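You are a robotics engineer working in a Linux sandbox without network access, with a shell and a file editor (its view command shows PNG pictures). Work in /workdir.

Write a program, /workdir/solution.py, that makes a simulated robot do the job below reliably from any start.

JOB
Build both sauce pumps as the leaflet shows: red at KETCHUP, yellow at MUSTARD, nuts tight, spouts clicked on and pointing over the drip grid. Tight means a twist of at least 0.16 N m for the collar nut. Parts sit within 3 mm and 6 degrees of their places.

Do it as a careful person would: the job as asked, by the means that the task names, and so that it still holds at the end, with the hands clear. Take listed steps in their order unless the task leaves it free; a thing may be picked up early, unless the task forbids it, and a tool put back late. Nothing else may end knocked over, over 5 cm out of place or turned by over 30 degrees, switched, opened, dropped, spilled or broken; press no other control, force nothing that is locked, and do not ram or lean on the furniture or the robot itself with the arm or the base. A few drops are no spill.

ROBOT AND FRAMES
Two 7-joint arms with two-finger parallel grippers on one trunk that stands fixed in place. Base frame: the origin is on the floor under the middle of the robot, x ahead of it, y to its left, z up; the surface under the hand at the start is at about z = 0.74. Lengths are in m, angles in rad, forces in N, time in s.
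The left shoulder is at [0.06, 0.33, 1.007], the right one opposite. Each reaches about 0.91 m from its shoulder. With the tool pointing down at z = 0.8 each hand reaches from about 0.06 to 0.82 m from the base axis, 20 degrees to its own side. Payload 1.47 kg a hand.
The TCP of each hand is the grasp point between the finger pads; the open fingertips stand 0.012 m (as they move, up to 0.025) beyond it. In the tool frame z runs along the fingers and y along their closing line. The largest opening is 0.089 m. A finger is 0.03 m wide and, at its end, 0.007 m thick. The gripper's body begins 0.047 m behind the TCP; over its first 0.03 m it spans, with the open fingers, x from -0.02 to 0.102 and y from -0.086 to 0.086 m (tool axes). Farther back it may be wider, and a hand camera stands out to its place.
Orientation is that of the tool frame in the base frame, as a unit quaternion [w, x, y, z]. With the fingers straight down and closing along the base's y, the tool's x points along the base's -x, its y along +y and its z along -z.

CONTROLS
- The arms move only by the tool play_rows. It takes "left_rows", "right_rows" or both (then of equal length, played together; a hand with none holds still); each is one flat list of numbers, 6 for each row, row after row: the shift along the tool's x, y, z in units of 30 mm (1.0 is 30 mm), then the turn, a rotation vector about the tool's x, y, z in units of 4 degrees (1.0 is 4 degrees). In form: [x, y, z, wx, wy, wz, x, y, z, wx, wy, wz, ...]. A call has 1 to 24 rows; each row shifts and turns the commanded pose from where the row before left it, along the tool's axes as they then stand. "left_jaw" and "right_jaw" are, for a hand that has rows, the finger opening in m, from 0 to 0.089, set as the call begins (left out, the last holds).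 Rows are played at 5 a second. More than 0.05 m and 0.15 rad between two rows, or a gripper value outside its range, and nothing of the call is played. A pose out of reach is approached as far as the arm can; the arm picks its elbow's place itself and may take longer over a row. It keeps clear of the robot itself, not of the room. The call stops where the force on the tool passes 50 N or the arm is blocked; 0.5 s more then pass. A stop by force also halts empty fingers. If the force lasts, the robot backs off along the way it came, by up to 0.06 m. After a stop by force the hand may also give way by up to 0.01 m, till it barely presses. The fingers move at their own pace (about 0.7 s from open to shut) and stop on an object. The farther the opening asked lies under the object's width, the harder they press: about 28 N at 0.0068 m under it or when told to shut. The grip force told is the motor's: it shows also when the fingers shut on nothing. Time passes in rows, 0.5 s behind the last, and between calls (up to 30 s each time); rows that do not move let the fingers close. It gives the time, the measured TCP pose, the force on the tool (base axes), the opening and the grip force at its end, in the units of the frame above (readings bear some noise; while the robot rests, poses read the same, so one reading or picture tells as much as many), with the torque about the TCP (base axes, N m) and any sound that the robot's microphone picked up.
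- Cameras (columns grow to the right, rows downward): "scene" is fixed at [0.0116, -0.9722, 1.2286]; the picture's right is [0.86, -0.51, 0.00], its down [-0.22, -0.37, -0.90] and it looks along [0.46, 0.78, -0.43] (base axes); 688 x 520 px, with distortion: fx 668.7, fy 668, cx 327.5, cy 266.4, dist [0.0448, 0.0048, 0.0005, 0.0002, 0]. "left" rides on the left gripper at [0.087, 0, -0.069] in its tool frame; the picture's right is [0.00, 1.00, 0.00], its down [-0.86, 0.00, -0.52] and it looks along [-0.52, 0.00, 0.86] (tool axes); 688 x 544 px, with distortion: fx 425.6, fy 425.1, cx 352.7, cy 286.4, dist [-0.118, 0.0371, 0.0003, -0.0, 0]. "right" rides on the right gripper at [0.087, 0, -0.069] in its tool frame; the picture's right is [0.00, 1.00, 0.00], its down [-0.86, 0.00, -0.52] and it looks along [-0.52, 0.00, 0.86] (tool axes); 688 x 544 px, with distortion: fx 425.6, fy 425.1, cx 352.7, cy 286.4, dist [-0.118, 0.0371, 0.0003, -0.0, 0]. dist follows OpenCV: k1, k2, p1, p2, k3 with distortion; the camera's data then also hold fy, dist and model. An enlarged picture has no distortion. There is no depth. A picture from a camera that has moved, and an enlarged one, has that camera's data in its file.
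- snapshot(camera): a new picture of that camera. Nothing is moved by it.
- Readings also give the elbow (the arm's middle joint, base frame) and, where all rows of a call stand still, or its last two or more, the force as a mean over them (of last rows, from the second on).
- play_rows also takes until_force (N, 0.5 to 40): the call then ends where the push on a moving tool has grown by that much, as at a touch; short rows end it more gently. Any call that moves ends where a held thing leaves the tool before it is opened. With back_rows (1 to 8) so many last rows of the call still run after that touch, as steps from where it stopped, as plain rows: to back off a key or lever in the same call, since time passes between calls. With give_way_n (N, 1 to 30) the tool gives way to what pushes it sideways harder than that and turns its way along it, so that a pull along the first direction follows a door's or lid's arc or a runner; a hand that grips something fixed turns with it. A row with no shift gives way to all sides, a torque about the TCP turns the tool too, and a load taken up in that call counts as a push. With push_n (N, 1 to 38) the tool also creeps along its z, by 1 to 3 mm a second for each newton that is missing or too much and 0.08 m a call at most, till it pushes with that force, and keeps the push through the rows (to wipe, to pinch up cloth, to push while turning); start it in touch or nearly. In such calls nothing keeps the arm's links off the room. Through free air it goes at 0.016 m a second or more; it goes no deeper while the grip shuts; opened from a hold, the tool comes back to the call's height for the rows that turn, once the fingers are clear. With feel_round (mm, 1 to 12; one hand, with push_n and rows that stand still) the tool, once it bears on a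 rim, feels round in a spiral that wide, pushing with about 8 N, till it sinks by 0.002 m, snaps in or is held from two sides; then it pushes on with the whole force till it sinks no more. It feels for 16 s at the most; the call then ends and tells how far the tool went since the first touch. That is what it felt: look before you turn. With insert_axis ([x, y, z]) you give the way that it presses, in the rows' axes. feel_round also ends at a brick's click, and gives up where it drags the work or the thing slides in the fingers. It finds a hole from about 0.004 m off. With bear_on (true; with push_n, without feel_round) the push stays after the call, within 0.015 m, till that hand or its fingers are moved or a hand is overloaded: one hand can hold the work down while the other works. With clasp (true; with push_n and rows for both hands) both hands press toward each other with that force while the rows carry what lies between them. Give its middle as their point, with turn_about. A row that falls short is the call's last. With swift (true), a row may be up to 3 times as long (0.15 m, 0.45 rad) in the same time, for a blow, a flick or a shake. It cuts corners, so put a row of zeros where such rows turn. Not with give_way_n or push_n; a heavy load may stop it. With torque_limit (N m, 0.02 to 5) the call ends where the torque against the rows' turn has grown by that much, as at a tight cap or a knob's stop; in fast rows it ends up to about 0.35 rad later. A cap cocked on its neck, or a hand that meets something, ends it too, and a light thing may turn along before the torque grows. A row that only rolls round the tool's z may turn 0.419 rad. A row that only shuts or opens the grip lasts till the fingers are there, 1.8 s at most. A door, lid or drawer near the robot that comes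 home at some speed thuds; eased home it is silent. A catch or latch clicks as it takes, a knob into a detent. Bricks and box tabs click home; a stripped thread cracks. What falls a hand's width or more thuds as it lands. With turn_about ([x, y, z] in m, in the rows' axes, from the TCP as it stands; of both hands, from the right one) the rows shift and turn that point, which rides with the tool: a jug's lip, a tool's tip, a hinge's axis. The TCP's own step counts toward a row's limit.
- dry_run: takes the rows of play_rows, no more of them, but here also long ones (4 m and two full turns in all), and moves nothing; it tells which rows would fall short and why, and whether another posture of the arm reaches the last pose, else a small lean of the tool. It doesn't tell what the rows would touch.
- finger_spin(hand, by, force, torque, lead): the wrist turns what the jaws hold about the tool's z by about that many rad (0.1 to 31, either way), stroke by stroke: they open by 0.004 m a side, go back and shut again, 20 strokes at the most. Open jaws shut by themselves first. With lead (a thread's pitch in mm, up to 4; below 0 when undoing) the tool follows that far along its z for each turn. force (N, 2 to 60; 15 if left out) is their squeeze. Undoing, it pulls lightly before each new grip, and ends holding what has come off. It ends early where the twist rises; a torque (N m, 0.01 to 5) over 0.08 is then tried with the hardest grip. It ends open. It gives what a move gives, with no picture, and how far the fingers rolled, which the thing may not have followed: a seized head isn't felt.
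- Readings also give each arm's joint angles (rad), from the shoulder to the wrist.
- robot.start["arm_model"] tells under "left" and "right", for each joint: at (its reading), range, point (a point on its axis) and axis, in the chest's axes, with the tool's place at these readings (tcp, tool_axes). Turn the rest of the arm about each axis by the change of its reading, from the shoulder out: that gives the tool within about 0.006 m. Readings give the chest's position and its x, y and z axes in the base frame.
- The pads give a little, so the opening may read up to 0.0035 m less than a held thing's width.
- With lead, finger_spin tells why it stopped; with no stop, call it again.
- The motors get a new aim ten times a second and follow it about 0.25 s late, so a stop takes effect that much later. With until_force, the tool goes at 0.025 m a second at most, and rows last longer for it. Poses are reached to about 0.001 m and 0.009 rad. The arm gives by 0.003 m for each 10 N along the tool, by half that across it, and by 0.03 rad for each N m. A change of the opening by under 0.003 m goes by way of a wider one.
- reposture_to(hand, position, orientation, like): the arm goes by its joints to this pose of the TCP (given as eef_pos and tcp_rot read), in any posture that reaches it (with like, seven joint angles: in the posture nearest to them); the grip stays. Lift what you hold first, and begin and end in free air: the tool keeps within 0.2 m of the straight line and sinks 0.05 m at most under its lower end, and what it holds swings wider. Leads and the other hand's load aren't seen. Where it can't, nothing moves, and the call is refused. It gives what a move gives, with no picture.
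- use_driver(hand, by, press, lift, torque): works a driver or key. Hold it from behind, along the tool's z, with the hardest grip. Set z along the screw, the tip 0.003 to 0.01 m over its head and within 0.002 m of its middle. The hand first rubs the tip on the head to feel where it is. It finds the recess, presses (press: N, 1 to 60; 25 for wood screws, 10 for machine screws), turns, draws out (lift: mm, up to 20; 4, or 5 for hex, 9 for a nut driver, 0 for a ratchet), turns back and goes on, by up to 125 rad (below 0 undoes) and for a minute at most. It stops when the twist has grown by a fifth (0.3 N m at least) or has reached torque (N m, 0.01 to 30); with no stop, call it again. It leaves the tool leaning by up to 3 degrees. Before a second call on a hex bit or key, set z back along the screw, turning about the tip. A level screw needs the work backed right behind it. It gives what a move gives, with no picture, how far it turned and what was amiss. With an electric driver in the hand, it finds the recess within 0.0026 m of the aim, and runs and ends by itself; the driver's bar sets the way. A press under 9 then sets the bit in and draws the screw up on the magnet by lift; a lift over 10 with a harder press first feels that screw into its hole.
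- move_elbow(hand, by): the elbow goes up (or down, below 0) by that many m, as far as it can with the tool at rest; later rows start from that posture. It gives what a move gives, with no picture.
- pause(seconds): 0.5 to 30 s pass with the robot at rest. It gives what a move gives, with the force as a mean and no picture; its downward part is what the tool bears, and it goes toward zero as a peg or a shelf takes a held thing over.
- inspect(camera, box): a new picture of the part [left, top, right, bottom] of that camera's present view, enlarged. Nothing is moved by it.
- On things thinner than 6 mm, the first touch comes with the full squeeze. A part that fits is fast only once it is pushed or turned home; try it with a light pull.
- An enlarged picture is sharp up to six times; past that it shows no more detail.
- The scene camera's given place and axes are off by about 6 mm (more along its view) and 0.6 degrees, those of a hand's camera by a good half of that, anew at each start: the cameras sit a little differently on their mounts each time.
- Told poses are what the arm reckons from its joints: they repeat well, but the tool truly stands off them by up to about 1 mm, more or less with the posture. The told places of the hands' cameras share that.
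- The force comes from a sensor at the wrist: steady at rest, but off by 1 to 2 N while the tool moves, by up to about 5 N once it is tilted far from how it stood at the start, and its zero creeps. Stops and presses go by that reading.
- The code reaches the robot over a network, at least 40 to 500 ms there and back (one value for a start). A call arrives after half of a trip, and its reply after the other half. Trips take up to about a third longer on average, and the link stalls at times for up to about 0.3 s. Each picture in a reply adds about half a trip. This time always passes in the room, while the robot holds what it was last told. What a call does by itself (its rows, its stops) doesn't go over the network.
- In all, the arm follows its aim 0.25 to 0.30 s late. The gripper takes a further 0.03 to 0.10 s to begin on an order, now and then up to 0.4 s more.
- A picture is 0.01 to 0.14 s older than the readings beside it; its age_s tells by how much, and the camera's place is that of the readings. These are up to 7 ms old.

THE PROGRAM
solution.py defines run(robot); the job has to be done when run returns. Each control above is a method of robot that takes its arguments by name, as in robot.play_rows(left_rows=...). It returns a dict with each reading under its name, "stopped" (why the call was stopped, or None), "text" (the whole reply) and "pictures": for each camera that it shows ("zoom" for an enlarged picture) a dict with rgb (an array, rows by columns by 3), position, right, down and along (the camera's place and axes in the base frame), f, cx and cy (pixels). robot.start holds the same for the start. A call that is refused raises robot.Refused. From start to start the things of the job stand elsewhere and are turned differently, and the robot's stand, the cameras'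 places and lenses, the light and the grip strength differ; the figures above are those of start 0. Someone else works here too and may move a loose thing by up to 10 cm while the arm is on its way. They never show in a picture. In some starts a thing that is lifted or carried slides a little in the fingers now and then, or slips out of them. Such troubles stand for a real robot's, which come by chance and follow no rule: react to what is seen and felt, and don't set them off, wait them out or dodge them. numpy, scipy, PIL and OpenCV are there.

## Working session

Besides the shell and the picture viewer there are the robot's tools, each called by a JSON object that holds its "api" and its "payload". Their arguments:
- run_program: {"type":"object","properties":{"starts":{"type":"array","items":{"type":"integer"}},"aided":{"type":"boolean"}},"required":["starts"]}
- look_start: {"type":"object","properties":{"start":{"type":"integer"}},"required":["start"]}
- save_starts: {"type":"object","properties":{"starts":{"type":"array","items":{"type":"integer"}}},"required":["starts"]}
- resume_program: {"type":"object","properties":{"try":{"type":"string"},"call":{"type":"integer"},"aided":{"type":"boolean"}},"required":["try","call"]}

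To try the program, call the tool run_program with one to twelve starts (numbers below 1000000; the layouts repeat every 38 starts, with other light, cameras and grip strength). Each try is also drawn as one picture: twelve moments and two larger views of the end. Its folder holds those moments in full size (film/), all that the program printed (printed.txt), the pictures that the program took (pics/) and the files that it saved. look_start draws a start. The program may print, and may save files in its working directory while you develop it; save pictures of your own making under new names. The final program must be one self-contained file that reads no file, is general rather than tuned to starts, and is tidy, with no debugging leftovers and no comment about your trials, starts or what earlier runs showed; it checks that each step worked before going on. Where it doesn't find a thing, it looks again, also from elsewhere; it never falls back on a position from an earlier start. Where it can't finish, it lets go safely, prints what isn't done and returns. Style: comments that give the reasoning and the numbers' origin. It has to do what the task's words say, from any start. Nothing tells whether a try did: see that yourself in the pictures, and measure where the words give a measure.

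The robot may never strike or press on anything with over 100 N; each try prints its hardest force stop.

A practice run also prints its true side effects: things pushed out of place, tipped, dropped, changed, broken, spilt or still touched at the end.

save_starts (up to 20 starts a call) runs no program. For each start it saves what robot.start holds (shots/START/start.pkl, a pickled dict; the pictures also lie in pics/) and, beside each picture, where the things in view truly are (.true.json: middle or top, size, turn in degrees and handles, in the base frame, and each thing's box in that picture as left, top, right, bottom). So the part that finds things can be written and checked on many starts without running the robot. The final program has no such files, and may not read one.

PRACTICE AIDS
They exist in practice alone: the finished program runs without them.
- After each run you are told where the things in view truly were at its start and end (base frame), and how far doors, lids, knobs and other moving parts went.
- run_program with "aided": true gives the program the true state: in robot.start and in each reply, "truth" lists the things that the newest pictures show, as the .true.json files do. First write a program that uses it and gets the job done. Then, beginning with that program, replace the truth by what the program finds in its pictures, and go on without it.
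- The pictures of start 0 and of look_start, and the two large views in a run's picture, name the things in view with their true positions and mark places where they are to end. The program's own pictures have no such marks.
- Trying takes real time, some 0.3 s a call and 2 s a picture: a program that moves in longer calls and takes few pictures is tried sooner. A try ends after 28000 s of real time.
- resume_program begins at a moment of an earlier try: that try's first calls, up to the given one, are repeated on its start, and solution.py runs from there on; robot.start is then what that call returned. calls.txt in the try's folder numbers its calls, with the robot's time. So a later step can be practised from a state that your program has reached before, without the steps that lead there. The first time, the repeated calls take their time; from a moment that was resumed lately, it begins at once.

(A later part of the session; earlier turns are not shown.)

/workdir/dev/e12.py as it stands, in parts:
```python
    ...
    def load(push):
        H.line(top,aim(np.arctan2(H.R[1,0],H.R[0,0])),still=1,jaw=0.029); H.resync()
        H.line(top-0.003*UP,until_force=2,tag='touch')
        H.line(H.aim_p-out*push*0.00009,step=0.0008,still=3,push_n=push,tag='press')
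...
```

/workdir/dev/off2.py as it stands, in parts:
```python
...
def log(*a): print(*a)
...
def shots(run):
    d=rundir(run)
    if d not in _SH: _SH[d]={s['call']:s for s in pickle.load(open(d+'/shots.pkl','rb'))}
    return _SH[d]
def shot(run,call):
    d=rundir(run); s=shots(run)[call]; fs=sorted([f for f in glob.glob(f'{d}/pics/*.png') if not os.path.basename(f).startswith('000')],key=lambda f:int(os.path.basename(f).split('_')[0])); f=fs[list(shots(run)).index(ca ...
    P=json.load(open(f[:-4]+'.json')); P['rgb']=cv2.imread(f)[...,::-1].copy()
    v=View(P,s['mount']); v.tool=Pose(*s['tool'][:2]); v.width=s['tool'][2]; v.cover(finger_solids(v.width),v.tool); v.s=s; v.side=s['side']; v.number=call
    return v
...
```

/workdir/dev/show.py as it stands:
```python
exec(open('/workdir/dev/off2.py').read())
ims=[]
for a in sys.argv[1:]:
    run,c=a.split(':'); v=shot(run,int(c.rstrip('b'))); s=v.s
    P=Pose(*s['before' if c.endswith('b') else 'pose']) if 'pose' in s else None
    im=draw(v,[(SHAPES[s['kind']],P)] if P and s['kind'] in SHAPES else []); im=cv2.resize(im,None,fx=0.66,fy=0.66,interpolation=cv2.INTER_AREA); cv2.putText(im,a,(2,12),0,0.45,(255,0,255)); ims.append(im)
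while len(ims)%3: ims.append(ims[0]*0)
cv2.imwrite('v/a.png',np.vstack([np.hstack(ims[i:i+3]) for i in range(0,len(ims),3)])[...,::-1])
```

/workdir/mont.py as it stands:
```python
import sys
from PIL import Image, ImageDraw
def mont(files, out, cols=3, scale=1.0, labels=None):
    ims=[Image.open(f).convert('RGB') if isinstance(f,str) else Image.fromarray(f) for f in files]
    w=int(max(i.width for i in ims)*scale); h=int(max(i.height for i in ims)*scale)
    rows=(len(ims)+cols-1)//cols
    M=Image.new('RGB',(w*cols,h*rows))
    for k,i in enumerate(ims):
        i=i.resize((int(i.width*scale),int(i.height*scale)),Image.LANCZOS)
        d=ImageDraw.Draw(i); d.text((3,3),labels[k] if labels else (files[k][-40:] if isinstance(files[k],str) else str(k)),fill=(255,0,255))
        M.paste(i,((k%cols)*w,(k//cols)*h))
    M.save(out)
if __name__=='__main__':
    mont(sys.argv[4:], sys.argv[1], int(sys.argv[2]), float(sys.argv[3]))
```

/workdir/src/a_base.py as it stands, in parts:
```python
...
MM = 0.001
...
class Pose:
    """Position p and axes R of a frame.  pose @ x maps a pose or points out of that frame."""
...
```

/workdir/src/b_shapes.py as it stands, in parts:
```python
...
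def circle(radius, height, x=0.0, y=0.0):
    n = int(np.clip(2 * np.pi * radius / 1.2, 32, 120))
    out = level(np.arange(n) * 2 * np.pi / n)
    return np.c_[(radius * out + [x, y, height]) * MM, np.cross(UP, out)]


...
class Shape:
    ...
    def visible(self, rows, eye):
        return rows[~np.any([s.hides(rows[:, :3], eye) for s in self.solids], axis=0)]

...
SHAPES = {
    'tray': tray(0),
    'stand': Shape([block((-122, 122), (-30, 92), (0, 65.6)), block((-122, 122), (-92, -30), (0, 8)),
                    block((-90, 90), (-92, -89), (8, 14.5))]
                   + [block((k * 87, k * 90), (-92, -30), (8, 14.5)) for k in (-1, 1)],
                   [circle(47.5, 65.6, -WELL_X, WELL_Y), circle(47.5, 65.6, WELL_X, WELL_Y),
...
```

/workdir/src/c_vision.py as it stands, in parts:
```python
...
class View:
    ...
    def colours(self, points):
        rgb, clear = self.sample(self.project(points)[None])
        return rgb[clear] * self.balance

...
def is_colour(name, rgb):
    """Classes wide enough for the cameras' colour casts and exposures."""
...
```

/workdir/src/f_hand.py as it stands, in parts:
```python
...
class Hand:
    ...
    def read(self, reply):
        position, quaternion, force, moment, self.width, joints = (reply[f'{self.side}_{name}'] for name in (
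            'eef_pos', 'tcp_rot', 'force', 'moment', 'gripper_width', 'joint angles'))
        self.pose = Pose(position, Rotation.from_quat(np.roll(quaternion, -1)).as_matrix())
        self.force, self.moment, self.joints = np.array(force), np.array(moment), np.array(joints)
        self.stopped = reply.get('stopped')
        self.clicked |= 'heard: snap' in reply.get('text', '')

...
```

```bash
cd /workdir && sed -n 530,548p runs/028_start11/log.txt | cut -c1-170; echo; sed -n 650,700p runs/028_start7/log.txt | cut -c1-190; python3 dev/show.py 028_start11:82 028_start11:98 028_start6:82 028_start6:88 028_start6:94 028_start11:$(sed -n 534p runs/028_start11/log.txt | grep -o ' c[0-9]*' | head -1 | tr -d ' c')b
```

```text
  off the well [  0.2  -1.7 129.5]
STEP nut yellow c588 cpu 95 wall 984
ROUTE nut [464.3 142.9 744.0 y0.0 t0.0] right [0.0 0.0 26.9 y0.0 t0.0] cost 0.07 opening 0.056
    c589 954.1 r repo  [464.4 141.6 832.9 y14.9 t0.2] w28.5 f [ 0.  -0.1  0.2] mz0.02 q3=0.0 q7=0.6
  measure nut c591 share 0.30 None [463.4 136.2 744.0 y0.0 t0.0] moved [-0.9 -6.7 -0. ] 
SETBACK the nut is not where it was seen
    c593 958.7 r play rows=3 [464.6 143.3 882.9 y15.1 t0.0] w28.5 f [-0.2 -0.1  0.4] mz0.01 q3=0.0 q7=0.6
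    c594 961.5 r repo  [269.2 -579.8 1129.8 y-51.6 t0.1] w28.5 f [0.1 0.2 0.2] mz0.02 q3=0.0 q7=0.0
    c595 964.0 l repo  [520.4 188.7 935.6 y-17.2 t31.1] w44.5 f [-0.2  0.6 -1.3] mz-0.07 q3=0.0 q7=0.0
    c598 966.9 l play rows=5 [390.7 246.1 936.0 y-14.2 t31.5] w44.5 f [ 0.1  0.8 -1.4] mz-0.08 q3=0.0 q7=-0.0
    c601 969.9 l play rows=5 [338.5 131.2 936.2 y-35.5 t31.2] w44.5 f [ 0.   1.2 -1.9] mz-0.08 q3=0.1 q7=-0.1
    c604 972.8 l play rows=5 [465.7 70.4 935.5 y-32.6 t31.1] w44.5 f [-0.1  1.1 -1.6] mz-0.09 q3=0.1 q7=-0.1
   nut 0.87/0.81 0.00/0.47
found nut [465.7 55.2 744.0 y0.0 t0.0] 
ROUTE nut [465.7 55.2 744.0 y0.0 t0.0] right [0.0 0.0 26.9 y0.0 t0.0] cost 0.06 opening 0.056
    c607 978.1 l repo  [270.0 579.7 1129.9 y51.7 t0.1] w44.5 f [-0.4  1.  -0.3] mz-0.01 q3=-0.0 q7=0.0
    c608 981.6 r repo  [466.6 54.5 857.6 y14.9 t0.1] w28.5 f [-0.4 -0.3  0.4] mz0.02 q3=0.0 q7=0.5
    c609 983.5 r play rows=2 [465.8 55.4 832.5 y14.9 t0.1] w28.5 f [-0.2  0.1  0.3] mz0.01 q3=0.0 q7=0.5
  measure nut c611 share 0.93 dark [465.4 55.5 744.0 y0.0 t0.0] moved [-0.3  0.3 -0. ] 

  off the well [  1.6   0.9 129.5]
STEP ring red c701 cpu 126 wall 1592
ROUTE ring [399.4 185.6 744.0 y0.0 t0.0] left [0.0 0.0 27.4 y0.0 t0.0] cost 1.98 opening 0.034
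    c702 1240.0 r repo  [269.7 -580.3 1130.0 y-51.8 t0.3] w29.0 f [-0.7  0.2 -0.5] mz0.00 q3=-0.0 q7=0.0
    c703 1242.6 l repo  [399.2 230.2 828.2 y-90.2 t0.3] w28.7 f [-0.4  0.5  0.5] mz-0.03 q3=0.0 q7=-1.3
  measure ring c705 share 0.87 blue [399.9 185.3 744.0 y0.0 t0.0] moved [ 0.5 -0.3  0. ] TRUTH [ 0.1 -0.3 -0. ] y-17 t0
    c707 1246.7 l play rows=3 jaw=0.034 [400.1 184.2 793.4 y-90.0 t0.2] w33.7 f [-0.7  0.2  0.4] mz-0.01 q3=0.1 q7=-1.2
    c708 1248.4 l play rows=6 force=4.0 [400.3 185.0 778.5 y-89.8 t0.2] w33.7 f [-0.8  0.1  1.8] mz-0.02 q3=0.1 q7=-1.2 stopped in row 6 (left hand): the force on the tool changed by as much
    c709 1249.6 l play rows=2 [400.4 185.2 793.4 y-90.0 t0.2] w33.7 f [-0.6  0.1  0.4] mz-0.03 q3=0.1 q7=-1.2
SETBACK the fingers met something at the ring
ROUTE ring [399.9 185.3 744.0 y0.0 t0.0] right [-5.2 0.0 31.4 y0.0 t34.4] cost 3.56 opening 0.034
    c710 1253.8 l play rows=2 [400.3 185.2 818.6 y-90.0 t0.2] w33.7 f [-0.9  0.2  0.5] mz-0.02 q3=0.1 q7=-1.2
    c711 1256.0 l repo  [270.0 580.0 1130.8 y51.7 t0.5] w33.7 f [-0.7  0.1  0.4] mz-0.03 q3=-0.0 q7=0.0
    c712 1259.0 r repo  [399.7 109.0 865.9 y90.0 t34.4] w29.0 f [-0.2  0.3 -0.6] mz-0.01 q3=0.1 q7=-1.6
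    c713 1260.3 r play rows=3 [400.2 109.1 790.2 y89.9 t34.5] w29.0 f [-0.6  0.4 -0.2] mz-0.05 q3=0.1 q7=-1.9
  measure ring c715 share 0.92 blue [400.8 184.6 744.0 y0.0 t0.0] moved [ 0.9 -0.7  0. ] TRUTH [-0.8  0.4 -0. ] y-17 t0
    c717 1264.6 r play rows=3 jaw=0.034 [400.7 179.7 797.2 y90.0 t34.4] w34.0 f [-0.4  0.1 -0.2] mz-0.03 q3=0.1 q7=-1.7
    c718 1266.4 r play rows=6 force=4.0 [401.0 180.0 782.4 y89.8 t34.5] w34.0 f [-0.2  0.5 -0.2] mz0.00 q3=0.1 q7=-1.7 stopped in row 6 (right hand): the force on the tool changed by as much
    c719 1267.5 r play rows=2 [400.7 179.5 797.7 y90.0 t34.4] w34.0 f [-0.1  0.5 -0.7] mz0.00 q3=0.1 q7=-1.7
SETBACK the fingers met something at the ring
RELAY ring [400.8 184.6 744.0 y0.0 t0.0] -> [410.0 -60.0 740.0 y0.0 t0.0] left [-9.2 0.0 30.8 y0.0 t43.0] 4.85
    c720 1288.7 r play rows=4 [401.2 179.5 897.9 y90.0 t34.4] w34.0 f [-0.2  0.4 -0.4] mz0.00 q3=-0.0 q7=-1.4
    c721 1291.6 r repo  [269.3 -579.9 1130.3 y-51.8 t0.2] w34.0 f [-0.7  0.2  0.1] mz0.00 q3=-0.0 q7=0.0
    c722 1295.8 l repo  [461.6 200.2 820.5 y-165.2 t43.1] w33.7 f [0.  0.4 2.6] mz0.03 q3=0.0 q7=-2.8
    c723 1297.0 l play rows=2 [460.9 200.4 795.7 y-165.1 t43.1] w33.7 f [0.3 0.3 2.7] mz0.00 q3=0.0 q7=-2.8
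  measure ring c725 share 0.87 blue [400.7 186.7 744.0 y0.0 t0.0] moved [-0.   2.1  0. ] TRUTH [ 0.3 -0.7 -0. ] y-17 t0
    c727 1301.0 l play rows=3 jaw=0.027 [409.7 189.3 796.6 y-165.1 t43.1] w26.7 f [0.3 0.7 2.6] mz0.04 q3=0.1 q7=-2.8
    c728 1303.0 l play rows=6 force=4.0 [409.5 189.2 775.3 y-165.1 t43.1] w26.7 f [0.4 0.5 2.6] mz0.02 q3=0.1 q7=-2.8
    c729 1304.7 l play rows=4 jaw=0.0 [409.5 189.2 775.4 y-165.1 t43.1] w22.1 f [0.3 0.4 2.7] mz0.02 q3=0.1 q7=-2.8
  held ring c731 share 0.74/0.64 foot [ 0.7 -0.2  0. ] grip [ 0.4 -0.2 -0.4] turn [ 0.3  1.7 -0. ] fit TRUTH [-0.5  0.3 -0.5] y-18 t0 dead TRUTH [-0.7  0.1  0. ] y-18 t0
    c733 1308.7 l play rows=2 [409.5 188.9 810.5 y-165.1 t43.1] w22.1 f [0.1 0.4 2.7] mz0.01 q3=0.1 q7=-2.8
    c734 1310.3 l play rows=4 [409.5 188.5 906.6 y-165.1 t43.1] w22.1 f [0.2 0.4 2.7] mz0.01 q3=0.1 q7=-2.8
REFUSED reposture_to it found no way there; nothing moved
    c736 1315.9 l play rows=23 [403.4 -53.4 907.3 y-44.9 t43.2] w22.1 f [-0.7  1.4  0.8] mz-0.07 q3=0.2 q7=-0.4
    c737 1317.4 l play rows=4 [403.9 -53.7 806.5 y-45.0 t43.2] w22.1 f [-1.2  1.2  0.8] mz-0.02 q3=0.2 q7=-0.2
  held ring c739 share 0.85/0.89 foot [-0.1  0.1 -0.3] grip [-0.1  0.1 -0.2] turn [-0.4 -0.4  0. ] fit TRUTH [ 0.  -0.  -0.5] y102 t0 dead TRUTH [-0.2  0.1 -0.3] y102 t0
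    c741 1321.2 l play rows=2 [403.6 -53.9 792.2 y-45.0 t43.1] w22.1 f [-0.9  1.3  0.5] mz-0.05 q3=0.2 q7=-0.2
    c742 1323.2 l play rows=6 force=3.0 [403.7 -54.0 771.4 y-45.0 t43.2] w22.1 f [-0.5  1.1  2.2] mz-0.06 q3=0.2 q7=-0.2
    c743 1324.9 l play rows=4 jaw=0.027 [403.4 -53.6 770.5 y-45.0 t43.3] w26.7 f [-1.1  1.2  0.6] mz-0.02 q3=0.2 q7=-0.2
    c744 1326.0 l play rows=2 [403.3 -53.6 794.4 y-44.9 t43.2] w26.7 f [-1.   1.4  0.7] mz-0.04 q3=0.2 q7=-0.2
ROUTE ring [410.0 -60.0 740.0 y-45.0 t0.0] left [0.0 0.0 27.4 y0.0 t0.0] cost 0.01 opening 0.034
    c745 1329.3 l play rows=7 [410.2 -60.0 825.3 y-45.0 t0.3] w26.7 f [-0.8  0.1  0.7] mz-0.01 q3=-0.5 q7=-0.1
  measure ring c747 share 0.80 blue [410.0 -60.2 740.0 y-45.0 t0.0] moved [-0.  -0.2 -0. ] TRUTH [ 0.  -0.8  0. ] y102 t0
    c749 1333.2 l play rows=2 jaw=0.034 [409.7 -59.9 790.6 y-45.0 t0.3] w34.0 f [-0.5  0.2  0.4] mz-0.02 q3=-0.5 q7=-0.2
    c750 1335.1 l play rows=6 force=4.0 [409.8 -59.8 768.1 y-45.0 t0.3] w34.0 f [-0.8  0.1  0.6] mz-0.02 q3=-0.5 q7=-0.2
    c751 1336.8 l play rows=4 jaw=0.0 [409.5 -60.5 768.3 y-45.0 t0.3] w22.1 f [-0.7  0.   1.1] mz-0.03 q3=-0.5 q7=-0.2
  held ring c753 share 0.68/0.66 foot [-0.4 -0.   1. ] grip [-0.6 -0.   1. ] turn [ 0.1  1.1 -0. ] fit TRUTH [ 0.8 -0.9  1. ] y102 t0 dead TRUTH [ 0.4 -0.5 -0. ] y102 t0
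    c755 1341.0 l play rows=2 [409.7 -60.1 803.8 y-45.0 t0.3] w22.1 f [-0.8  0.1  0.7] mz0.00 q3=-0.5 q7=-0.2
    c756 1342.9 l play rows=3 [410.3 -60.5 879.5 y-45.0 t0.0] w22.1 f [-0.9  0.2  0.6] mz-0.02 q3=-0.5 q7=-0.1
    c757 1344.8 l repo  [583.3 60.0 1002.4 y-24.5 t0.2] w22.1 f [-0.8  0.2  0.4] mz-0.01 q3=-0.0 q7=0.0
  measure red plunger c759 share 0.90 red [601.5 48.5 832.0 y-99.1 t0.0] moved [ 0.1 -2.9  0. ] TRUTH [-0.5 -0.5 -0. ] y152 t0
```

View /workdir/v/a.png

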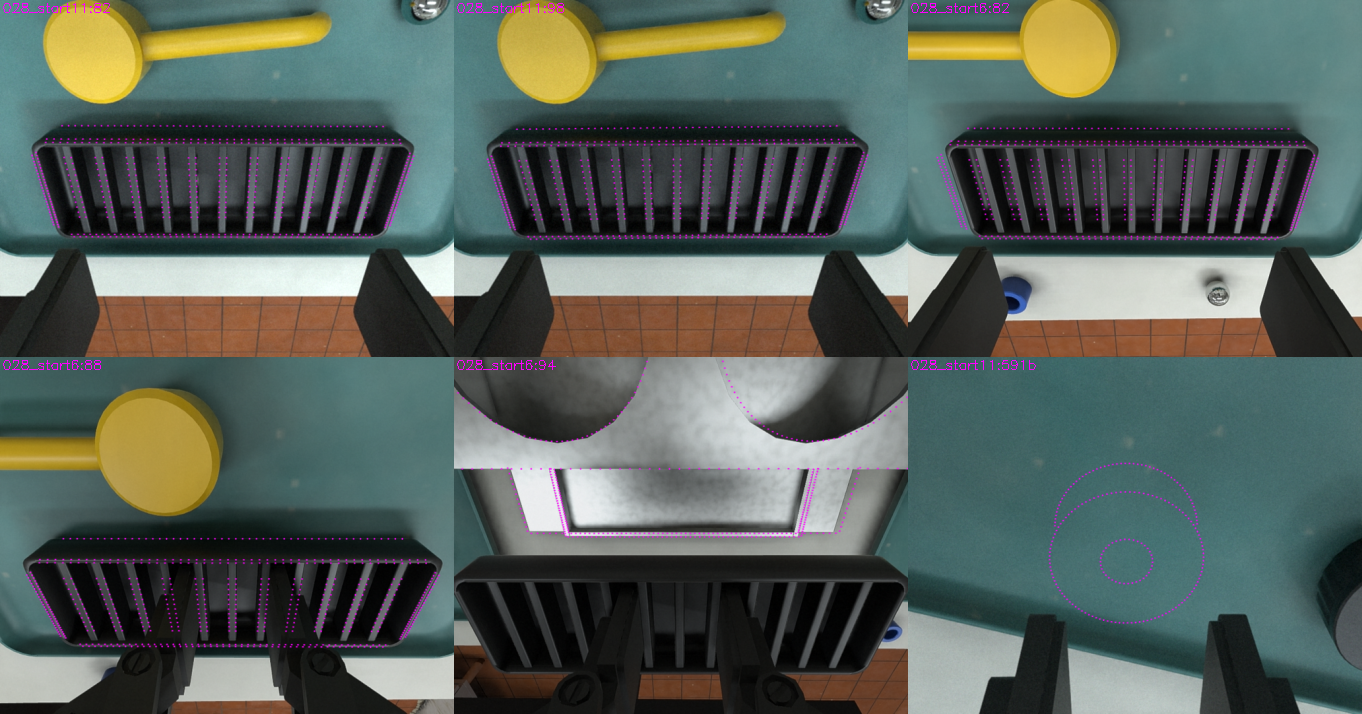

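```bash
cd /workdir && grep -h 'calibrated\|^jars' runs/028_start{11,6,4,7}/log.txt runs/027_start11/log.txt | cut -c1-220; grep -h 'found.*jar\|found tray' runs/028_start6/log.txt;  grep -A60 'STEP cylinder red' runs/028_start4/log.txt | grep -v '^    c' | cut -c1-200; grep -A300 'STEP cylinder red' runs/028_start4/log.txt | grep -v '^    c' | grep -v 'depth left' | head -24 | cut -c1-200
```

```text
jars {'yellow': (np.float64(0.8159465088081941), [671.8 -546.2 742.0 y0.0 t0.0])}
calibrated right [671.8 -546.2 744.0 y0.0 t0.0] [-3.35  0.16  5.86  1.15 -0.09  1.51] 1.0
jars {'red': (np.float64(0.7949319842047582), [700.0 149.0 742.0 y0.0 t0.0])}
calibrated left [700.0 149.0 744.0 y0.0 t0.0] [ 1.16  1.1  -2.77 -2.3   1.52  0.91] 1.0
jars {'yellow': (np.float64(0.7353002205983353), [715.8 -517.5 742.0 y0.0 t0.0])}
calibrated right [715.8 -517.5 740.0 y0.0 t0.0] [ 0.86  2.51  8.57 -3.9  -4.05 -1.93] 1.0
jars {'red': (np.float64(0.7484083893223729), [673.8 163.8 742.0 y0.0 t0.0])}
calibrated left [673.8 163.8 744.0 y0.0 t0.0] [-1.9   0.96 -7.44 -0.61  1.32 -2.78] 0.99
jars {'yellow': (np.float64(0.6961482214682067), [729.4 -492.8 742.0 y0.0 t0.0])}
calibrated right [729.4 -492.8 744.0 y0.0 t0.0] [-1.05  2.05 -1.38 -2.87 -0.22  2.6 ] 0.99
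jars {'red': (np.float64(0.855571348874048), [731.3 218.2 742.0 y0.0 t0.0])}
calibrated left [731.3 218.2 744.0 y0.0 t0.0] [ 1.21  3.4   0.94 -1.08  0.87  2.09] 1.0
jars {'yellow': (np.float64(0.8418728220730206), [669.9 -356.2 742.0 y0.0 t0.0])}
calibrated right [669.9 -356.2 744.0 y0.0 t0.0] [-1.44 -0.27  3.71 -6.14  3.22 -4.22] 0.99
jars {'red': (np.float64(0.825145370025239), [652.5 349.2 742.0 y0.0 t0.0])}
calibrated left [652.5 349.2 744.0 y0.0 t0.0] [-0.62 -0.21  0.66 -5.97 -6.81  0.45] 0.99
jars {'yellow': (np.float64(0.8140901817513093), [672.2 -545.9 742.0 y0.0 t0.0])}
calibrated right [672.2 -545.9 744.0 y0.0 t0.0] [-3.37  0.28  5.9   1.19 -0.51  1.97] 0.99
jars {'red': (np.float64(0.7877958766622294), [699.0 148.6 742.0 y0.0 t0.0])}
calibrated left [699.0 148.6 744.0 y0.0 t0.0] [ 1.12  1.15 -2.72 -2.39  1.7   0.97] 0.99
found tray [569.8 106.2 740.0 y-90.0 t0.0] 
found tray [599.3 -467.3 740.0 y-91.3 t0.0] 
found red jar [674.6 166.3 744.0 y-0.0 t0.0] TRUTH [ 0.4 -1.3  0. ] y-90 t0
found yellow jar [714.0 -515.5 744.0 y-0.0 t0.0] TRUTH [-2.   0.5  0. ] y94 t0
STEP cylinder red c302 cpu 81 wall 566
ROUTE cylinder [610.2 356.6 740.0 y0.0 t0.0] left [-0.9 0.0 128.5 y0.0 t25.8] cost 1.41 opening 0.044
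  measure cylinder c306 share 0.84 pale [610.7 356.9 740.0 y0.0 t0.0] moved [0.4 0.3 0. ] TRUTH [0.3 1.1 0.3] y-81 t0
  held cylinder c312 share 0.88/0.86 foot [ 0.7 -0.3 -0.7] grip [ 0.7 -0.  -0.7] turn [ 0.1 -0.   0. ] fit TRUTH [-0.   0.6 -0.6] y-81 t0 dead TRUTH [0.3 0.7 0.3] y-81 t0
  measure lid c319 share 0.83 pale [678.8 -97.9 841.0 y-89.4 t0.0] moved [ 0.3 -0.  -0. ] TRUTH [0.2 0.9 0. ] y-105 t0
  held cylinder c322 share 0.94/0.94 foot [-0.1 -0.2 -0.4] grip [ 0.  -0.2 -0.3] turn [ 0.  -0.1  0. ] fit TRUTH [0.4 0.6 0.6] y-110 t1 dead TRUTH [0.3 0.9 0.9] y-110 t1
  above [679.5 -97.8 876.7 y-29.5 t0.1] TRUTH [0.6 0.9 0.6] y-110 t0
  depth left 87.7 [0. 0. 0.]
  depth left 91.8 [1.2 0.  0. ]
  depth left 87.9 [-1.1  0.5  0. ]
  depth left 91.7 [ 0.7 -0.9  0. ]
  depth left 87.8 [-0.3  1.2  0. ]
  depth left 91.8 [-0.3 -1.2  0. ]
  depth left 91.6 [0.7 0.9 0. ]
  depth left 87.5 [-1.1 -0.5  0. ]
  measure lid c347 share 0.82 pale [678.0 -97.9 841.0 y-89.4 t0.0] moved [-0.8 -0.  -0. ] TRUTH [1.  0.9 0. ] y-105 t0
  held cylinder c350 share 0.89/0.94 foot [-0.4 -0.2 -0.7] grip [ 0.1 -0.2 -0.4] turn [ 0.  -0.3  0. ] fit TRUTH [0.  0.2 0.6] y-110 t1 dead TRUTH [-0.2  0.5  1.1] y-110 t1
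  above [677.7 -97.8 877.3 y-29.5 t0.1] TRUTH [ 0.3  0.9 -0. ] y-110 t1
  depth left 87.6 [0. 0. 0.]
  depth left 87.8 [1.2 0.  0. ]
  depth left 87.5 [-1.1  0.5  0. ]
STEP cylinder red c302 cpu 81 wall 566
ROUTE cylinder [610.2 356.6 740.0 y0.0 t0.0] left [-0.9 0.0 128.5 y0.0 t25.8] cost 1.41 opening 0.044
  measure cylinder c306 share 0.84 pale [610.7 356.9 740.0 y0.0 t0.0] moved [0.4 0.3 0. ] TRUTH [0.3 1.1 0.3] y-81 t0
  held cylinder c312 share 0.88/0.86 foot [ 0.7 -0.3 -0.7] grip [ 0.7 -0.  -0.7] turn [ 0.1 -0.   0. ] fit TRUTH [-0.   0.6 -0.6] y-81 t0 dead TRUTH [0.3 0.7 0.3] y-81 t0
  measure lid c319 share 0.83 pale [678.8 -97.9 841.0 y-89.4 t0.0] moved [ 0.3 -0.  -0. ] TRUTH [0.2 0.9 0. ] y-105 t0
  held cylinder c322 share 0.94/0.94 foot [-0.1 -0.2 -0.4] grip [ 0.  -0.2 -0.3] turn [ 0.  -0.1  0. ] fit TRUTH [0.4 0.6 0.6] y-110 t1 dead TRUTH [0.3 0.9 0.9] y-110 t1
  above [679.5 -97.8 876.7 y-29.5 t0.1] TRUTH [0.6 0.9 0.6] y-110 t0
  measure lid c347 share 0.82 pale [678.0 -97.9 841.0 y-89.4 t0.0] moved [-0.8 -0.  -0. ] TRUTH [1.  0.9 0. ] y-105 t0
  held cylinder c350 share 0.89/0.94 foot [-0.4 -0.2 -0.7] grip [ 0.1 -0.2 -0.4] turn [ 0.  -0.3  0. ] fit TRUTH [0.  0.2 0.6] y-110 t1 dead TRUTH [-0.2  0.5  1.1] y-110 t1
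  above [677.7 -97.8 877.3 y-29.5 t0.1] TRUTH [ 0.3  0.9 -0. ] y-110 t1
  measure lid c397 share 0.85 pale [677.9 -97.8 841.0 y-89.4 t0.0] moved [-0.1  0.  -0. ] TRUTH [0.1 0.8 0. ] y-105 t0
  held cylinder c400 share 0.87/0.93 foot [-0.3 -0.1 -0.6] grip [ 0.3 -0.2 -0.2] turn [-0.1 -0.4 -0. ] fit TRUTH [-0.1  1.1 -0. ] y-110 t1 dead TRUTH [-0.1  1.3  0.4] y-110 t1
  above [678.0 -97.2 877.2 y-29.5 t0.1] TRUTH [-1.   1.3  0.1] y-109 t1
SETBACK the cylinder does not go in
  held cylinder c447 share 0.63/0.81 foot [-0.8  0.3 -2. ] grip [ 1.  -0.1 -0.9] turn [-0.3 -1.1  0.1] fit TRUTH [-1.2  0.6 -0.8] y-94 t3 dead TRUTH [-1.7  0.7  0.6] y-94 t3
ROUTE cylinder [710.0 80.0 744.0 y-15.0 t0.0] right [-0.9 0.0 128.5 y0.0 t25.8] cost 1.31 opening 0.044
  measure cylinder c457 share 0.99 pale [706.4 80.4 744.0 y-15.0 t0.0] moved [-3.6  0.4  0. ] TRUTH [ 0.6 -0.4  0.3] y-93 t0
  held cylinder c463 share 0.93/0.77 foot [ 0.2 -0.1  0.2] grip [-0.1  0.3  0.1] turn [0.3 0.2 0. ] fit TRUTH [0.1 0.2 0.4] y-93 t1 dead TRUTH [0.3 0.2 0.3] y-93 t1
  measure lid c470 share 0.92 pale [678.1 -97.0 841.0 y-89.4 t0.0] moved [ 0.1  0.8 -0. ] TRUTH [0.9 0.  0. ] y-105 t0
  held cylinder c473 share 0.96/0.82 foot [ 0.4  0.2 -0. ] grip [ 0.3  0.2 -0.1] turn [-0.1  0.   0.1] fit TRUTH [0.6 0.4 0.2] y-108 t1 dead TRUTH [1.  0.3 0.4] y-108 t1
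  above [678.0 -96.8 876.9 y15.7 t0.1] TRUTH [ 0.9 -0.1  0.4] y-108 t1
  measure cylinder c503 share 0.95 pale [679.2 -98.0 771.0 y-89.4 t0.0] moved [ 1.1 -1.   0. ] TRUTH [ 0.8 -0.   0.3] y-108 t0
  seat True [ 1.1 -1.   0. ] well [0.6 0.3] 0.0
  bore c507 glint 0.94 disc 0.81 mottling 1.10
```

```bash
cd /workdir && grep -A300 'STEP cylinder red' runs/028_start4/log.txt | sed -n '12,215p' | grep -v 'rows=2 ' | sed 's/stopped in row/row/; s/(left hand).*//; s/(right hand).*//; s/play rows//; s/q3=.*q7=[-0-9.]*//' | paste -sd' ' | sed 's/    c/\nc/g' | cut -c1-170 | head -75; grep -h 'depth left' runs/028_start{11,7}/log.txt | awk '{printf "%s ", $3}'; echo; grep -h 'depth left' runs/028_start4/log.txt | awk '{printf "%s ", $3}'
```

```text
c316 599.0 l repo  [595.0 -47.7 1004.3 y-29.3 t25.5] w31.6 f [ 0.4 -0.1 -1.2] mz0.01  
c317 601.3 l =3 [593.0 -52.6 960.0 y-29.4 t25.9] w31.6 f [ 0.4  0.  -1.2] mz0.01    measure lid c319 share 0.83 pale [678.8 -97.9 841.0 y-89.4 t0.0] moved [ 0.3 -0.  -0. 
c324 609.7 l =3 [593.0 -53.0 1035.2 y-29.5 t26.0] w31.6 f [ 0.6  0.1 -1. ] mz-0.01  
c325 611.4 l repo  [679.2 -97.1 1035.3 y-29.4 t25.9] w31.6 f [ 0.9  0.1 -1.1] mz-0.02    above [679.5 -97.8 876.7 y-29.5 t0.1] TRUTH [0.6 0.9 0.6] y-110 t0 
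c327 618.2 l =24 force=3.0 [679.4 -97.6 987.5 y-29.4 t25.9] w31.6 f [ 0.7  0.  -0.1] mz0.00  row 23    depth left 87.7 [0. 0. 0.] 
c329 621.8 l =24 force=3.0 [680.3 -98.2 991.6 y-29.4 t26.1] w31.6 f [ 0.6  0.1 -0.1] mz-0.01  row 8    depth left 91.8 [1.2 0.  0. ] 
c331 626.9 l =24 force=3.0 [678.3 -97.4 987.7 y-29.5 t26.0] w31.6 f [ 0.7  0.1 -0.1] mz-0.02  row 15    depth left 87.9 [-1.1  0.5  0. ] 
c333 630.5 l =24 force=3.0 [680.5 -99.0 991.5 y-29.4 t26.1] w31.6 f [ 0.3 -0.1 -0.1] mz0.01  row 7    depth left 91.7 [ 0.7 -0.9  0. ] 
c335 635.5 l =24 force=3.0 [679.6 -97.2 987.6 y-29.4 t26.1] w31.6 f [0.3 0.3 0. ] mz0.00  row 15    depth left 87.8 [-0.3  1.2  0. ] 
c337 639.1 l =24 force=3.0 [680.4 -99.7 991.6 y-29.4 t26.1] w31.6 f [0.6 0.1 0.1] mz0.00  row 7    depth left 91.8 [-0.3 -1.2  0. ] 
c339 643.4 l =24 force=3.0 [680.5 -97.7 991.4 y-29.5 t25.9] w31.6 f [0.5 0.  0.2] mz0.00  row 11    depth left 91.6 [0.7 0.9 0. ] 
c341 648.5 l =24 force=3.0 [677.4 -97.8 987.3 y-29.4 t26.0] w31.6 f [ 0.7  0.3 -0.1] mz-0.01  row 15    depth left 87.5 [-1.1 -0.5  0. ] 
c344 653.3 l repo  [594.1 -50.1 1034.8 y-29.5 t25.6] w31.6 f [ 0.3  0.1 -1.1] mz0.01  
c345 654.7 l =3 [593.8 -50.1 959.8 y-29.5 t25.8] w31.6 f [ 0.5  0.2 -1.2] mz-0.01    measure lid c347 share 0.82 pale [678.0 -97.9 841.0 y-89.4 t0.0] moved [-0.8 -0.  -0.
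c352 663.0 l =3 [594.0 -49.9 1034.3 y-29.4 t25.7] w31.6 f [ 0.4  0.3 -1. ] mz0.00  
c353 664.7 l repo  [677.7 -97.7 1035.1 y-29.5 t25.8] w31.6 f [ 0.3  0.6 -1.1] mz-0.02    above [677.7 -97.8 877.3 y-29.5 t0.1] TRUTH [ 0.3  0.9 -0. ] y-110 t1 
c355 671.5 l =24 force=3.0 [678.2 -97.8 987.4 y-29.5 t25.8] w31.6 f [ 0.9 -0.1  0.1] mz0.00  row 23    depth left 87.6 [0. 0. 0.] 
c357 675.9 l =24 force=3.0 [679.9 -98.1 987.6 y-29.5 t25.8] w31.6 f [0.5 0.1 0.1] mz-0.01  row 11    depth left 87.8 [1.2 0.  0. ] 
c359 680.3 l =24 force=3.0 [677.9 -97.7 987.3 y-29.4 t25.8] w31.6 f [0.6 0.1 0.3] mz0.00  row 12    depth left 87.5 [-1.1  0.5  0. ] 
c361 684.6 l =24 force=3.0 [679.8 -99.7 987.7 y-29.5 t25.8] w31.6 f [0.7 0.1 0. ] mz0.00  row 11    depth left 87.9 [ 0.7 -0.9  0. ] 
c363 689.1 l =24 force=3.0 [679.3 -97.5 987.4 y-29.5 t25.8] w31.6 f [0.5 0.  0.2] mz0.01  row 12    depth left 87.6 [-0.3  1.2  0. ] 
c365 693.5 l =24 force=3.0 [679.5 -100.0 987.9 y-29.5 t25.8] w31.6 f [ 0.6 -0.1  0. ] mz0.01  row 11    depth left 88.1 [-0.3 -1.2  0. ] 
c367 697.9 l =24 force=3.0 [680.8 -98.2 987.8 y-29.5 t25.8] w31.6 f [ 0.6 -0.1  0. ] mz0.01  row 12    depth left 88.0 [0.7 0.9 0. ] 
c369 702.2 l =24 force=3.0 [679.2 -99.4 987.7 y-29.5 t25.8] w31.6 f [0.6 0.1 0.1] mz0.00  row 12    depth left 87.9 [-1.1 -0.5  0. ] 
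c371 705.7 l =24 force=3.0 [682.8 -99.1 991.9 y-29.5 t25.8] w31.6 f [ 0.6 -0.1  0.1] mz0.01  row 7    depth left 92.1 [2.5 0.  0. ] 
c373 710.2 l =24 force=3.0 [677.4 -96.0 991.6 y-29.5 t25.8] w31.6 f [0.8 0.1 0.3] mz-0.01  row 12    depth left 91.8 [-0.4  2.5  0. ] 
c375 714.6 l =24 force=3.0 [675.4 -99.5 991.6 y-29.3 t25.8] w31.6 f [ 0.5 -0.1  0. ] mz0.02  row 12    depth left 91.8 [-2.4 -0.7  0. ] 
c377 719.7 l =24 force=3.0 [679.0 -100.4 987.7 y-29.5 t25.8] w31.6 f [0.4 0.3 0.3] mz0.01  row 15    depth left 87.9 [ 1.  -2.3  0. ] 
c379 723.3 l =24 force=3.0 [680.8 -97.5 991.9 y-29.5 t25.8] w31.6 f [0.6 0.1 0. ] mz0.01  row 8    depth left 92.1 [2.1 1.4 0. ] 
c381 727.8 l =24 force=3.0 [677.3 -96.5 991.3 y-29.5 t25.8] w31.6 f [ 0.6 -0.1  0.3] mz0.01  row 12    depth left 91.5 [-1.6  1.9  0. ] 
c383 732.0 l =24 force=3.0 [676.9 -101.0 991.5 y-29.5 t25.8] w31.6 f [0.6 0.  0. ] mz0.01  row 11    depth left 91.7 [-1.6 -1.9  0. ] 
c385 736.4 l =24 force=3.0 [681.1 -100.1 991.9 y-29.5 t25.8] w31.6 f [ 0.6  0.2 -0.1] mz0.00  row 11    depth left 92.1 [ 2.1 -1.4  0. ] 
c387 741.5 l =24 force=3.0 [680.2 -96.9 987.6 y-29.5 t25.8] w31.6 f [ 0.5  0.2 -0.1] mz0.01  row 15    depth left 87.8 [1.  2.3 0. ] 
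c389 745.1 l =24 force=3.0 [676.8 -98.7 991.4 y-29.5 t25.8] w31.6 f [ 0.4  0.  -0.2] mz0.02  row 8    depth left 91.6 [-2.4  0.7  0. ] 
c391 749.4 l =24 force=3.0 [677.4 -99.6 991.7 y-29.5 t25.8] w31.6 f [0.7 0.3 0.1] mz-0.02  row 11    depth left 91.9 [-0.4 -2.5  0. ] 
c394 754.0 l repo  [593.7 -50.1 1035.1 y-29.4 t25.7] w31.6 f [ 0.5  0.2 -0.9] mz0.00  
c395 755.4 l =3 [592.9 -49.9 960.5 y-29.3 t25.8] w31.6 f [ 0.4  0.  -1.2] mz0.01    measure lid c397 share 0.85 pale [677.9 -97.8 841.0 y-89.4 t0.0] moved [-0.1  0.  -0. 
c402 763.5 l =3 [593.3 -50.0 1035.7 y-29.5 t25.7] w31.6 f [ 0.6  0.2 -0.6] mz-0.01  
c403 766.0 l repo  [677.5 -97.8 1035.7 y-29.5 t25.7] w31.6 f [ 0.4  0.2 -0.9] mz0.00    above [678.0 -97.2 877.2 y-29.5 t0.1] TRUTH [-1.   1.3  0.1] y-109 t1 
c405 772.1 l =24 force=3.0 [677.9 -97.2 991.5 y-29.5 t25.8] w31.6 f [0.6 0.3 0.3] mz-0.01  row 19    depth left 91.7 [0. 0. 0.] 
c407 777.1 l =24 force=3.0 [679.9 -97.6 987.5 y-29.5 t25.8] w31.6 f [0.7 0.  0.1] mz-0.01  row 15    depth left 87.7 [1.2 0.  0. ] 
c409 781.3 l =24 force=3.0 [677.2 -97.6 991.3 y-29.3 t25.8] w31.6 f [0.6 0.1 0.1] mz-0.01  row 7    depth left 91.5 [-1.1  0.5  0. ] 
c411 786.4 l =24 force=3.0 [679.8 -99.3 987.4 y-29.3 t25.8] w31.3 f [0.8 0.  0.1] mz0.01  row 15    depth left 87.6 [ 0.7 -0.9  0. ] 
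c413 790.0 l =24 force=3.0 [679.0 -97.8 991.2 y-29.5 t25.8] w31.3 f [0.7 0.  0.1] mz-0.01  row 8    depth left 91.4 [-0.3  1.2  0. ] 
c415 795.3 l =24 force=3.0 [679.3 -99.2 991.0 y-29.5 t25.7] w31.3 f [ 0.6  0.4 -0.3] mz-0.02  row 12    depth left 91.2 [-0.3 -1.2  0. ] 
c417 799.8 l =24 force=3.0 [680.6 -97.4 991.2 y-29.5 t25.8] w31.3 f [0.8 0.1 0. ] mz-0.02  row 12    depth left 91.4 [0.7 0.9 0. ] 
c419 804.1 l =24 force=3.0 [678.6 -99.6 991.4 y-29.3 t25.8] w31.3 f [ 0.4  0.  -0.1] mz0.01  row 11    depth left 91.6 [-1.1 -0.5  0. ] 
c421 809.2 l =24 force=3.0 [682.6 -99.2 988.1 y-29.5 t25.8] w31.3 f [0.4 0.3 0. ] mz-0.01  row 15    depth left 88.3 [2.5 0.  0. ] 
c423 813.0 l =24 force=3.0 [679.6 -96.7 991.0 y-29.5 t25.8] w31.3 f [ 0.8  0.  -0.2] mz-0.02  row 9    depth left 91.2 [-0.4  2.5  0. ] 
c425 817.4 l =24 force=3.0 [676.1 -98.1 991.4 y-29.3 t25.8] w31.3 f [ 0.6 -0.1  0.1] mz0.00  row 11    depth left 91.6 [-2.4 -0.7  0. ] 
c427 821.7 l =24 force=3.0 [679.0 -99.5 991.4 y-29.4 t25.8] w31.3 f [ 0.6  0.1 -0.1] mz0.00  row 12    depth left 91.6 [ 1.  -2.3  0. ] 
c429 826.1 l =24 force=3.0 [680.6 -96.0 991.4 y-29.5 t25.8] w31.3 f [0.7 0.1 0. ] mz-0.01  row 12    depth left 91.6 [2.1 1.4 0. ] 
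c431 830.5 l =24 force=3.0 [676.7 -95.6 991.4 y-29.5 t25.8] w31.3 f [0.5 0.2 0. ] mz-0.01  row 12    depth left 91.6 [-1.6  1.9  0. ] 
c433 834.9 l =24 force=3.0 [677.1 -99.8 991.5 y-29.3 t25.8] w31.3 f [0.8 0.2 0. ] mz-0.01  row 12    depth left 91.7 [-1.6 -1.9  0. ] 
c435 840.0 l =24 force=3.0 [681.0 -99.3 987.4 y-29.5 t25.8] w31.3 f [ 0.5  0.3 -0.2] mz0.00  row 15    depth left 87.6 [ 2.1 -1.4  0. ] 
c437 843.6 l =24 force=3.0 [680.4 -96.3 991.6 y-29.5 t25.8] w31.3 f [0.4 0.1 0. ] mz0.00  row 8    depth left 91.8 [1.  2.3 0. ] 
c439 848.0 l =24 force=3.0 [677.0 -97.9 991.3 y-29.3 t25.8] w31.3 f [ 0.5  0.2 -0.1] mz-0.01  row 12    depth left 91.5 [-2.4  0.7  0. ] 
c441 852.4 l =24 force=3.0 [679.8 -101.2 991.4 y-29.3 t25.8] w31.3 f [0.5 0.3 0. ] mz-0.01  row 11    depth left 91.6 [-0.4 -2.5  0. ] SETBACK the cylinder does not go in
c444 856.6 l repo  [709.1 80.1 1034.4 y-14.9 t25.9] w31.3 f [ 0.1  0.2 -1.2] mz-0.01  
c445 858.4 l =5 [709.6 80.4 908.1 y-15.0 t25.8] w31.3 f [ 0.   0.6 -1.4] mz-0.02    held cylinder c447 share 0.63/0.81 foot [-0.8  0.3 -2. ] grip [ 1.  -0.1 -0.9] turn [-
c450 865.1 l =6 force=3.0 [709.0 80.4 873.1 y-14.6 t27.1] w31.3 f [ 0.4  0.3 -0.1] mz0.00  row 6  
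c451 867.0 l =4 jaw=0.038 [709.0 80.4 873.1 y-14.6 t27.1] w37.5 f [ 0.3  0.3 -0.4] mz-0.01  ROUTE cylinder [710.0 80.0 744.0 y-15.0 t0.0] right [-0.9 0.0 128.5 y0.0 t25.8
c454 875.6 l repo  [269.5 579.7 1130.4 y51.4 t0.4] w37.5 f [-0.3  0.  -0.2] mz0.02  
c455 879.2 r repo  [637.6 37.9 924.6 y29.8 t25.7] w58.3 f [-0.3 -0.5  0.8] mz0.00    measure cylinder c457 share 0.99 pale [706.4 80.4 744.0 y-15.0 t0.0] moved [-3.6  0.4
c459 884.3 r =4 jaw=0.044 [705.0 79.2 893.1 y30.1 t25.8] w44.3 f [-0.4 -0.4  0.9] mz-0.01  
c460 886.5 r =6 force=4.0 [705.8 79.6 872.0 y30.1 t25.8] w44.3 f [-0.5 -0.3  0.8] mz-0.01  
c461 888.5 r =4 jaw=0.0 [705.8 79.6 872.3 y30.1 t25.8] w31.9 f [-0.5 -0.4  0.9] mz-0.01    held cylinder c463 share 0.93/0.77 foot [ 0.2 -0.1  0.2] grip [-0.1  0.3  0.1] 
c466 895.8 r =4 [706.1 79.7 1007.0 y30.1 t25.8] w31.9 f [-0.4 -0.5  0.5] mz0.00  
c467 898.8 r repo  [584.5 -124.0 1008.4 y15.8 t25.8] w31.9 f [ 0.  -0.7 -0.2] mz0.03  
c468 900.2 r =3 [585.1 -123.3 961.0 y15.8 t25.8] w31.9 f [-0.3 -0.5 -0.1] mz0.02    measure lid c470 share 0.92 pale [678.1 -97.0 841.0 y-89.4 t0.0] moved [ 0.1  0.8 -0. 
c475 909.0 r =3 [584.8 -123.4 1036.6 y15.8 t25.8] w31.9 f [-0.2 -0.4  0. ] mz0.01  
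c476 910.5 r repo  [677.4 -96.8 1035.9 y15.8 t25.8] w31.9 f [-0.5 -0.2  0. ] mz0.01    above [678.0 -96.8 876.9 y15.7 t0.1] TRUTH [ 0.9 -0.1  0.4] y-108 t1 
c478 917.1 r =24 force=3.0 [678.2 -96.6 987.0 y15.8 t25.8] w31.9 f [-0.2 -0.6  1. ] mz0.03  row 22    depth left 87.7 [0. 0. 0.] 
c480 920.5 r =24 force=3.0 [679.6 -97.3 991.1 y16.0 t25.9] w31.9 f [-0.1 -0.6  1.1] mz0.03  row 7    depth left 91.8 [1.2 0.  0. ] 
0.6 0.2 -0.3 6.5 6.5 -0.6 -0.3 87.9 91.9 0.5 92.1 88.0 87.8 92.1 0.1 -0.1 0.3 0.1 -0.2 46.0 -1.9 -0.1 -1.0 -1.1 0.1 -0.4 0.3 0.1 0.2 -0.1 -0.0 -0.2 -0.1 -0.2 76.0 75.8 75.9 76.0 76.1 75.8 0.2 0.4 0.4 32.5 0.5 0.3 -0.1 -0.1 -7.7 -1.0 -0.2 -0.2 0.3 -0.0 
-0.0 52.9 53.4 51.3 53.0 51.7 53.5 52.6 51.2 51.5 52.5 51.1 53.5 51.6 53.6 52.6 53.6 55.4 51.5 53.6 55.1 55.1 50.7 54.4 53.1 52.3 0.2 0.2 0.1 -0.1 87.7 91.8 87.9 91.7 87.8 91.8 91.6 87.5 87.6 87.8 87.5 87.9 87.6 88.1 88.0 87.9 92.1 91.8 91.8 87.9 92.1 91.5 91.7 92.1 87.8 91.6 91.9 91.7 87.7 91.5 87.6 91.4 91.2 91.4 91.6 88.3 91.2 91.6 91.6 91.6 91.6 91.7 87.6 91.8 91.5 91.6 87.7 91.8 87.8 87.8 91.9 75.9 76.0 75.5 76.1 -0.2 0.1 0.3 0.2 32.5 32.5 -0.3 -0.3 0.1 -0.1 -0.8 -7.2 -0.5 -0.4 0.2 0.3 
```

```bash
cd /workdir && cat > dev/t22.py <<'EOF'
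exec(open('/workdir/dev/off2.py').read())
ims=[]
for run in sorted(glob.glob('/workdir/runs/02[478]*')):
    S=shots(run); cal=re.findall(r'calibrated (\w+) \[(\S+) (\S+) (\S+)',open(run+'/log.txt').read()); out=[]
    for side,x,y,z in cal:
        jar=Pose([float(x)*MM,float(y)*MM,0.742]); cs=[c for c in S if c<80 and S[c]['side']==side][-4:]
        near=[shot(run,c) for c in cs]
        for r in (52,58):
            around=np.concatenate([v.colours(jar@SHAPES['jar'].visible(circle(r,0),v.eye-jar.p)[:,:3]) for v in near])
            out.append(f"{z[:3]} r{r} n{len(around)} teal {is_colour('teal',around).mean():.2f} pale {is_colour('pale',around).mean():.2f} |")
        if run.endswith('028_start6') and side=='right': ims=[cv2.resize(v.rgb,None,fx=.5,fy=.5) for v in near]
    print(run[-11:],*out)
cv2.imwrite('v/a.png',np.hstack(ims)[...,::-1])
zs=set()
for f in glob.glob('/workdir/shots/*/pics/*.true.json'):
    T=json.load(open(f)); T=T if isinstance(T,list) else T.get('things',T)
    for t in T:
        if 'jar' in t['name']: zs.add((f.split('/')[3],t['centre'][2]))
print(sorted(zs))
EOF
python3 dev/t22.py
```

```text
/024_start1 744 r52 n228 teal 0.97 pale 0.01 | 744 r58 n253 teal 0.98 pale 0.00 | 744 r52 n229 teal 0.91 pale 0.02 | 744 r58 n255 teal 0.94 pale 0.01 |
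024_start11 744 r52 n230 teal 0.71 pale 0.00 | 744 r58 n256 teal 0.89 pale 0.00 | 744 r52 n229 teal 0.91 pale 0.02 | 744 r58 n255 teal 0.95 pale 0.01 |
024_start13 744 r52 n229 teal 0.95 pale 0.00 | 744 r58 n256 teal 0.97 pale 0.00 | 744 r52 n230 teal 0.88 pale 0.02 | 744 r58 n256 teal 0.94 pale 0.00 |
024_start14 744 r52 n228 teal 0.85 pale 0.00 | 744 r58 n255 teal 0.95 pale 0.00 | 744 r52 n232 teal 0.93 pale 0.00 | 744 r58 n256 teal 0.96 pale 0.00 |
024_start17 740 r52 n228 teal 0.00 pale 0.73 | 740 r58 n256 teal 0.00 pale 0.89 | 744 r52 n232 teal 0.91 pale 0.00 | 744 r58 n256 teal 0.95 pale 0.00 |
/024_start3 744 r52 n230 teal 0.93 pale 0.01 | 744 r58 n256 teal 0.96 pale 0.00 | 740 r52 n229 teal 0.00 pale 0.74 | 740 r58 n256 teal 0.00 pale 0.88 |
/024_start5 744 r52 n229 teal 0.89 pale 0.03 | 744 r58 n256 teal 0.95 pale 0.00 | 740 r52 n231 teal 0.00 pale 0.76 | 740 r58 n256 teal 0.00 pale 0.86 |
/024_start9 744 r52 n230 teal 0.91 pale 0.01 | 744 r58 n256 teal 0.95 pale 0.00 | 744 r52 n228 teal 0.97 pale 0.00 | 744 r58 n253 teal 0.99 pale 0.00 |
/027_start1 744 r52 n228 teal 0.97 pale 0.00 | 744 r58 n254 teal 0.95 pale 0.00 | 744 r52 n229 teal 0.91 pale 0.02 | 744 r58 n255 teal 0.95 pale 0.01 |
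027_start11 744 r52 n232 teal 0.75 pale 0.01 | 744 r58 n256 teal 0.90 pale 0.01 | 744 r52 n231 teal 0.92 pale 0.01 | 744 r58 n256 teal 0.96 pale 0.00 |
027_start13 744 r52 n230 teal 0.93 pale 0.00 | 744 r58 n256 teal 0.96 pale 0.00 | 744 r52 n231 teal 0.90 pale 0.01 | 744 r58 n256 teal 0.94 pale 0.02 |
/027_start2 744 r52 n229 teal 0.90 pale 0.00 | 744 r58 n255 teal 0.95 pale 0.00 | 744 r52 n230 teal 0.96 pale 0.01 | 744 r58 n256 teal 0.97 pale 0.01 |
028_start11 744 r52 n231 teal 0.74 pale 0.01 | 744 r58 n256 teal 0.90 pale 0.00 | 744 r52 n229 teal 0.91 pale 0.01 | 744 r58 n255 teal 0.95 pale 0.01 |
/028_start4 744 r52 n229 teal 0.77 pale 0.05 | 744 r58 n256 teal 0.93 pale 0.00 | 744 r52 n229 teal 0.55 pale 0.03 | 744 r58 n255 teal 0.86 pale 0.02 |
/028_start6 740 r52 n228 teal 0.30 pale 0.00 | 740 r58 n256 teal 0.73 pale 0.00 | 744 r52 n228 teal 0.97 pale 0.00 | 744 r58 n254 teal 0.98 pale 0.00 |
/028_start7 744 r52 n228 teal 0.86 pale 0.02 | 744 r58 n254 teal 0.93 pale 0.01 | 744 r52 n232 teal 0.78 pale 0.06 | 744 r58 n256 teal 0.92 pale 0.01 |
[('0', 0.794), ('1', 0.794), ('10', 0.794), ('11', 0.794), ('12', 0.794), ('13', 0.794), ('14', 0.794), ('15', 0.794), ('16', 0.794), ('17', 0.79), ('17', 0.794), ('18', 0.794), ('19', 0.794), ('2', 0.794), ('3', 0.79), ('3', 0.794), ('4', 0.794), ('5', 0.79), ('5', 0.794), ('6', 0.794), ('7', 0.794), ('8', 0.794), ('9', 0.794)]
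```

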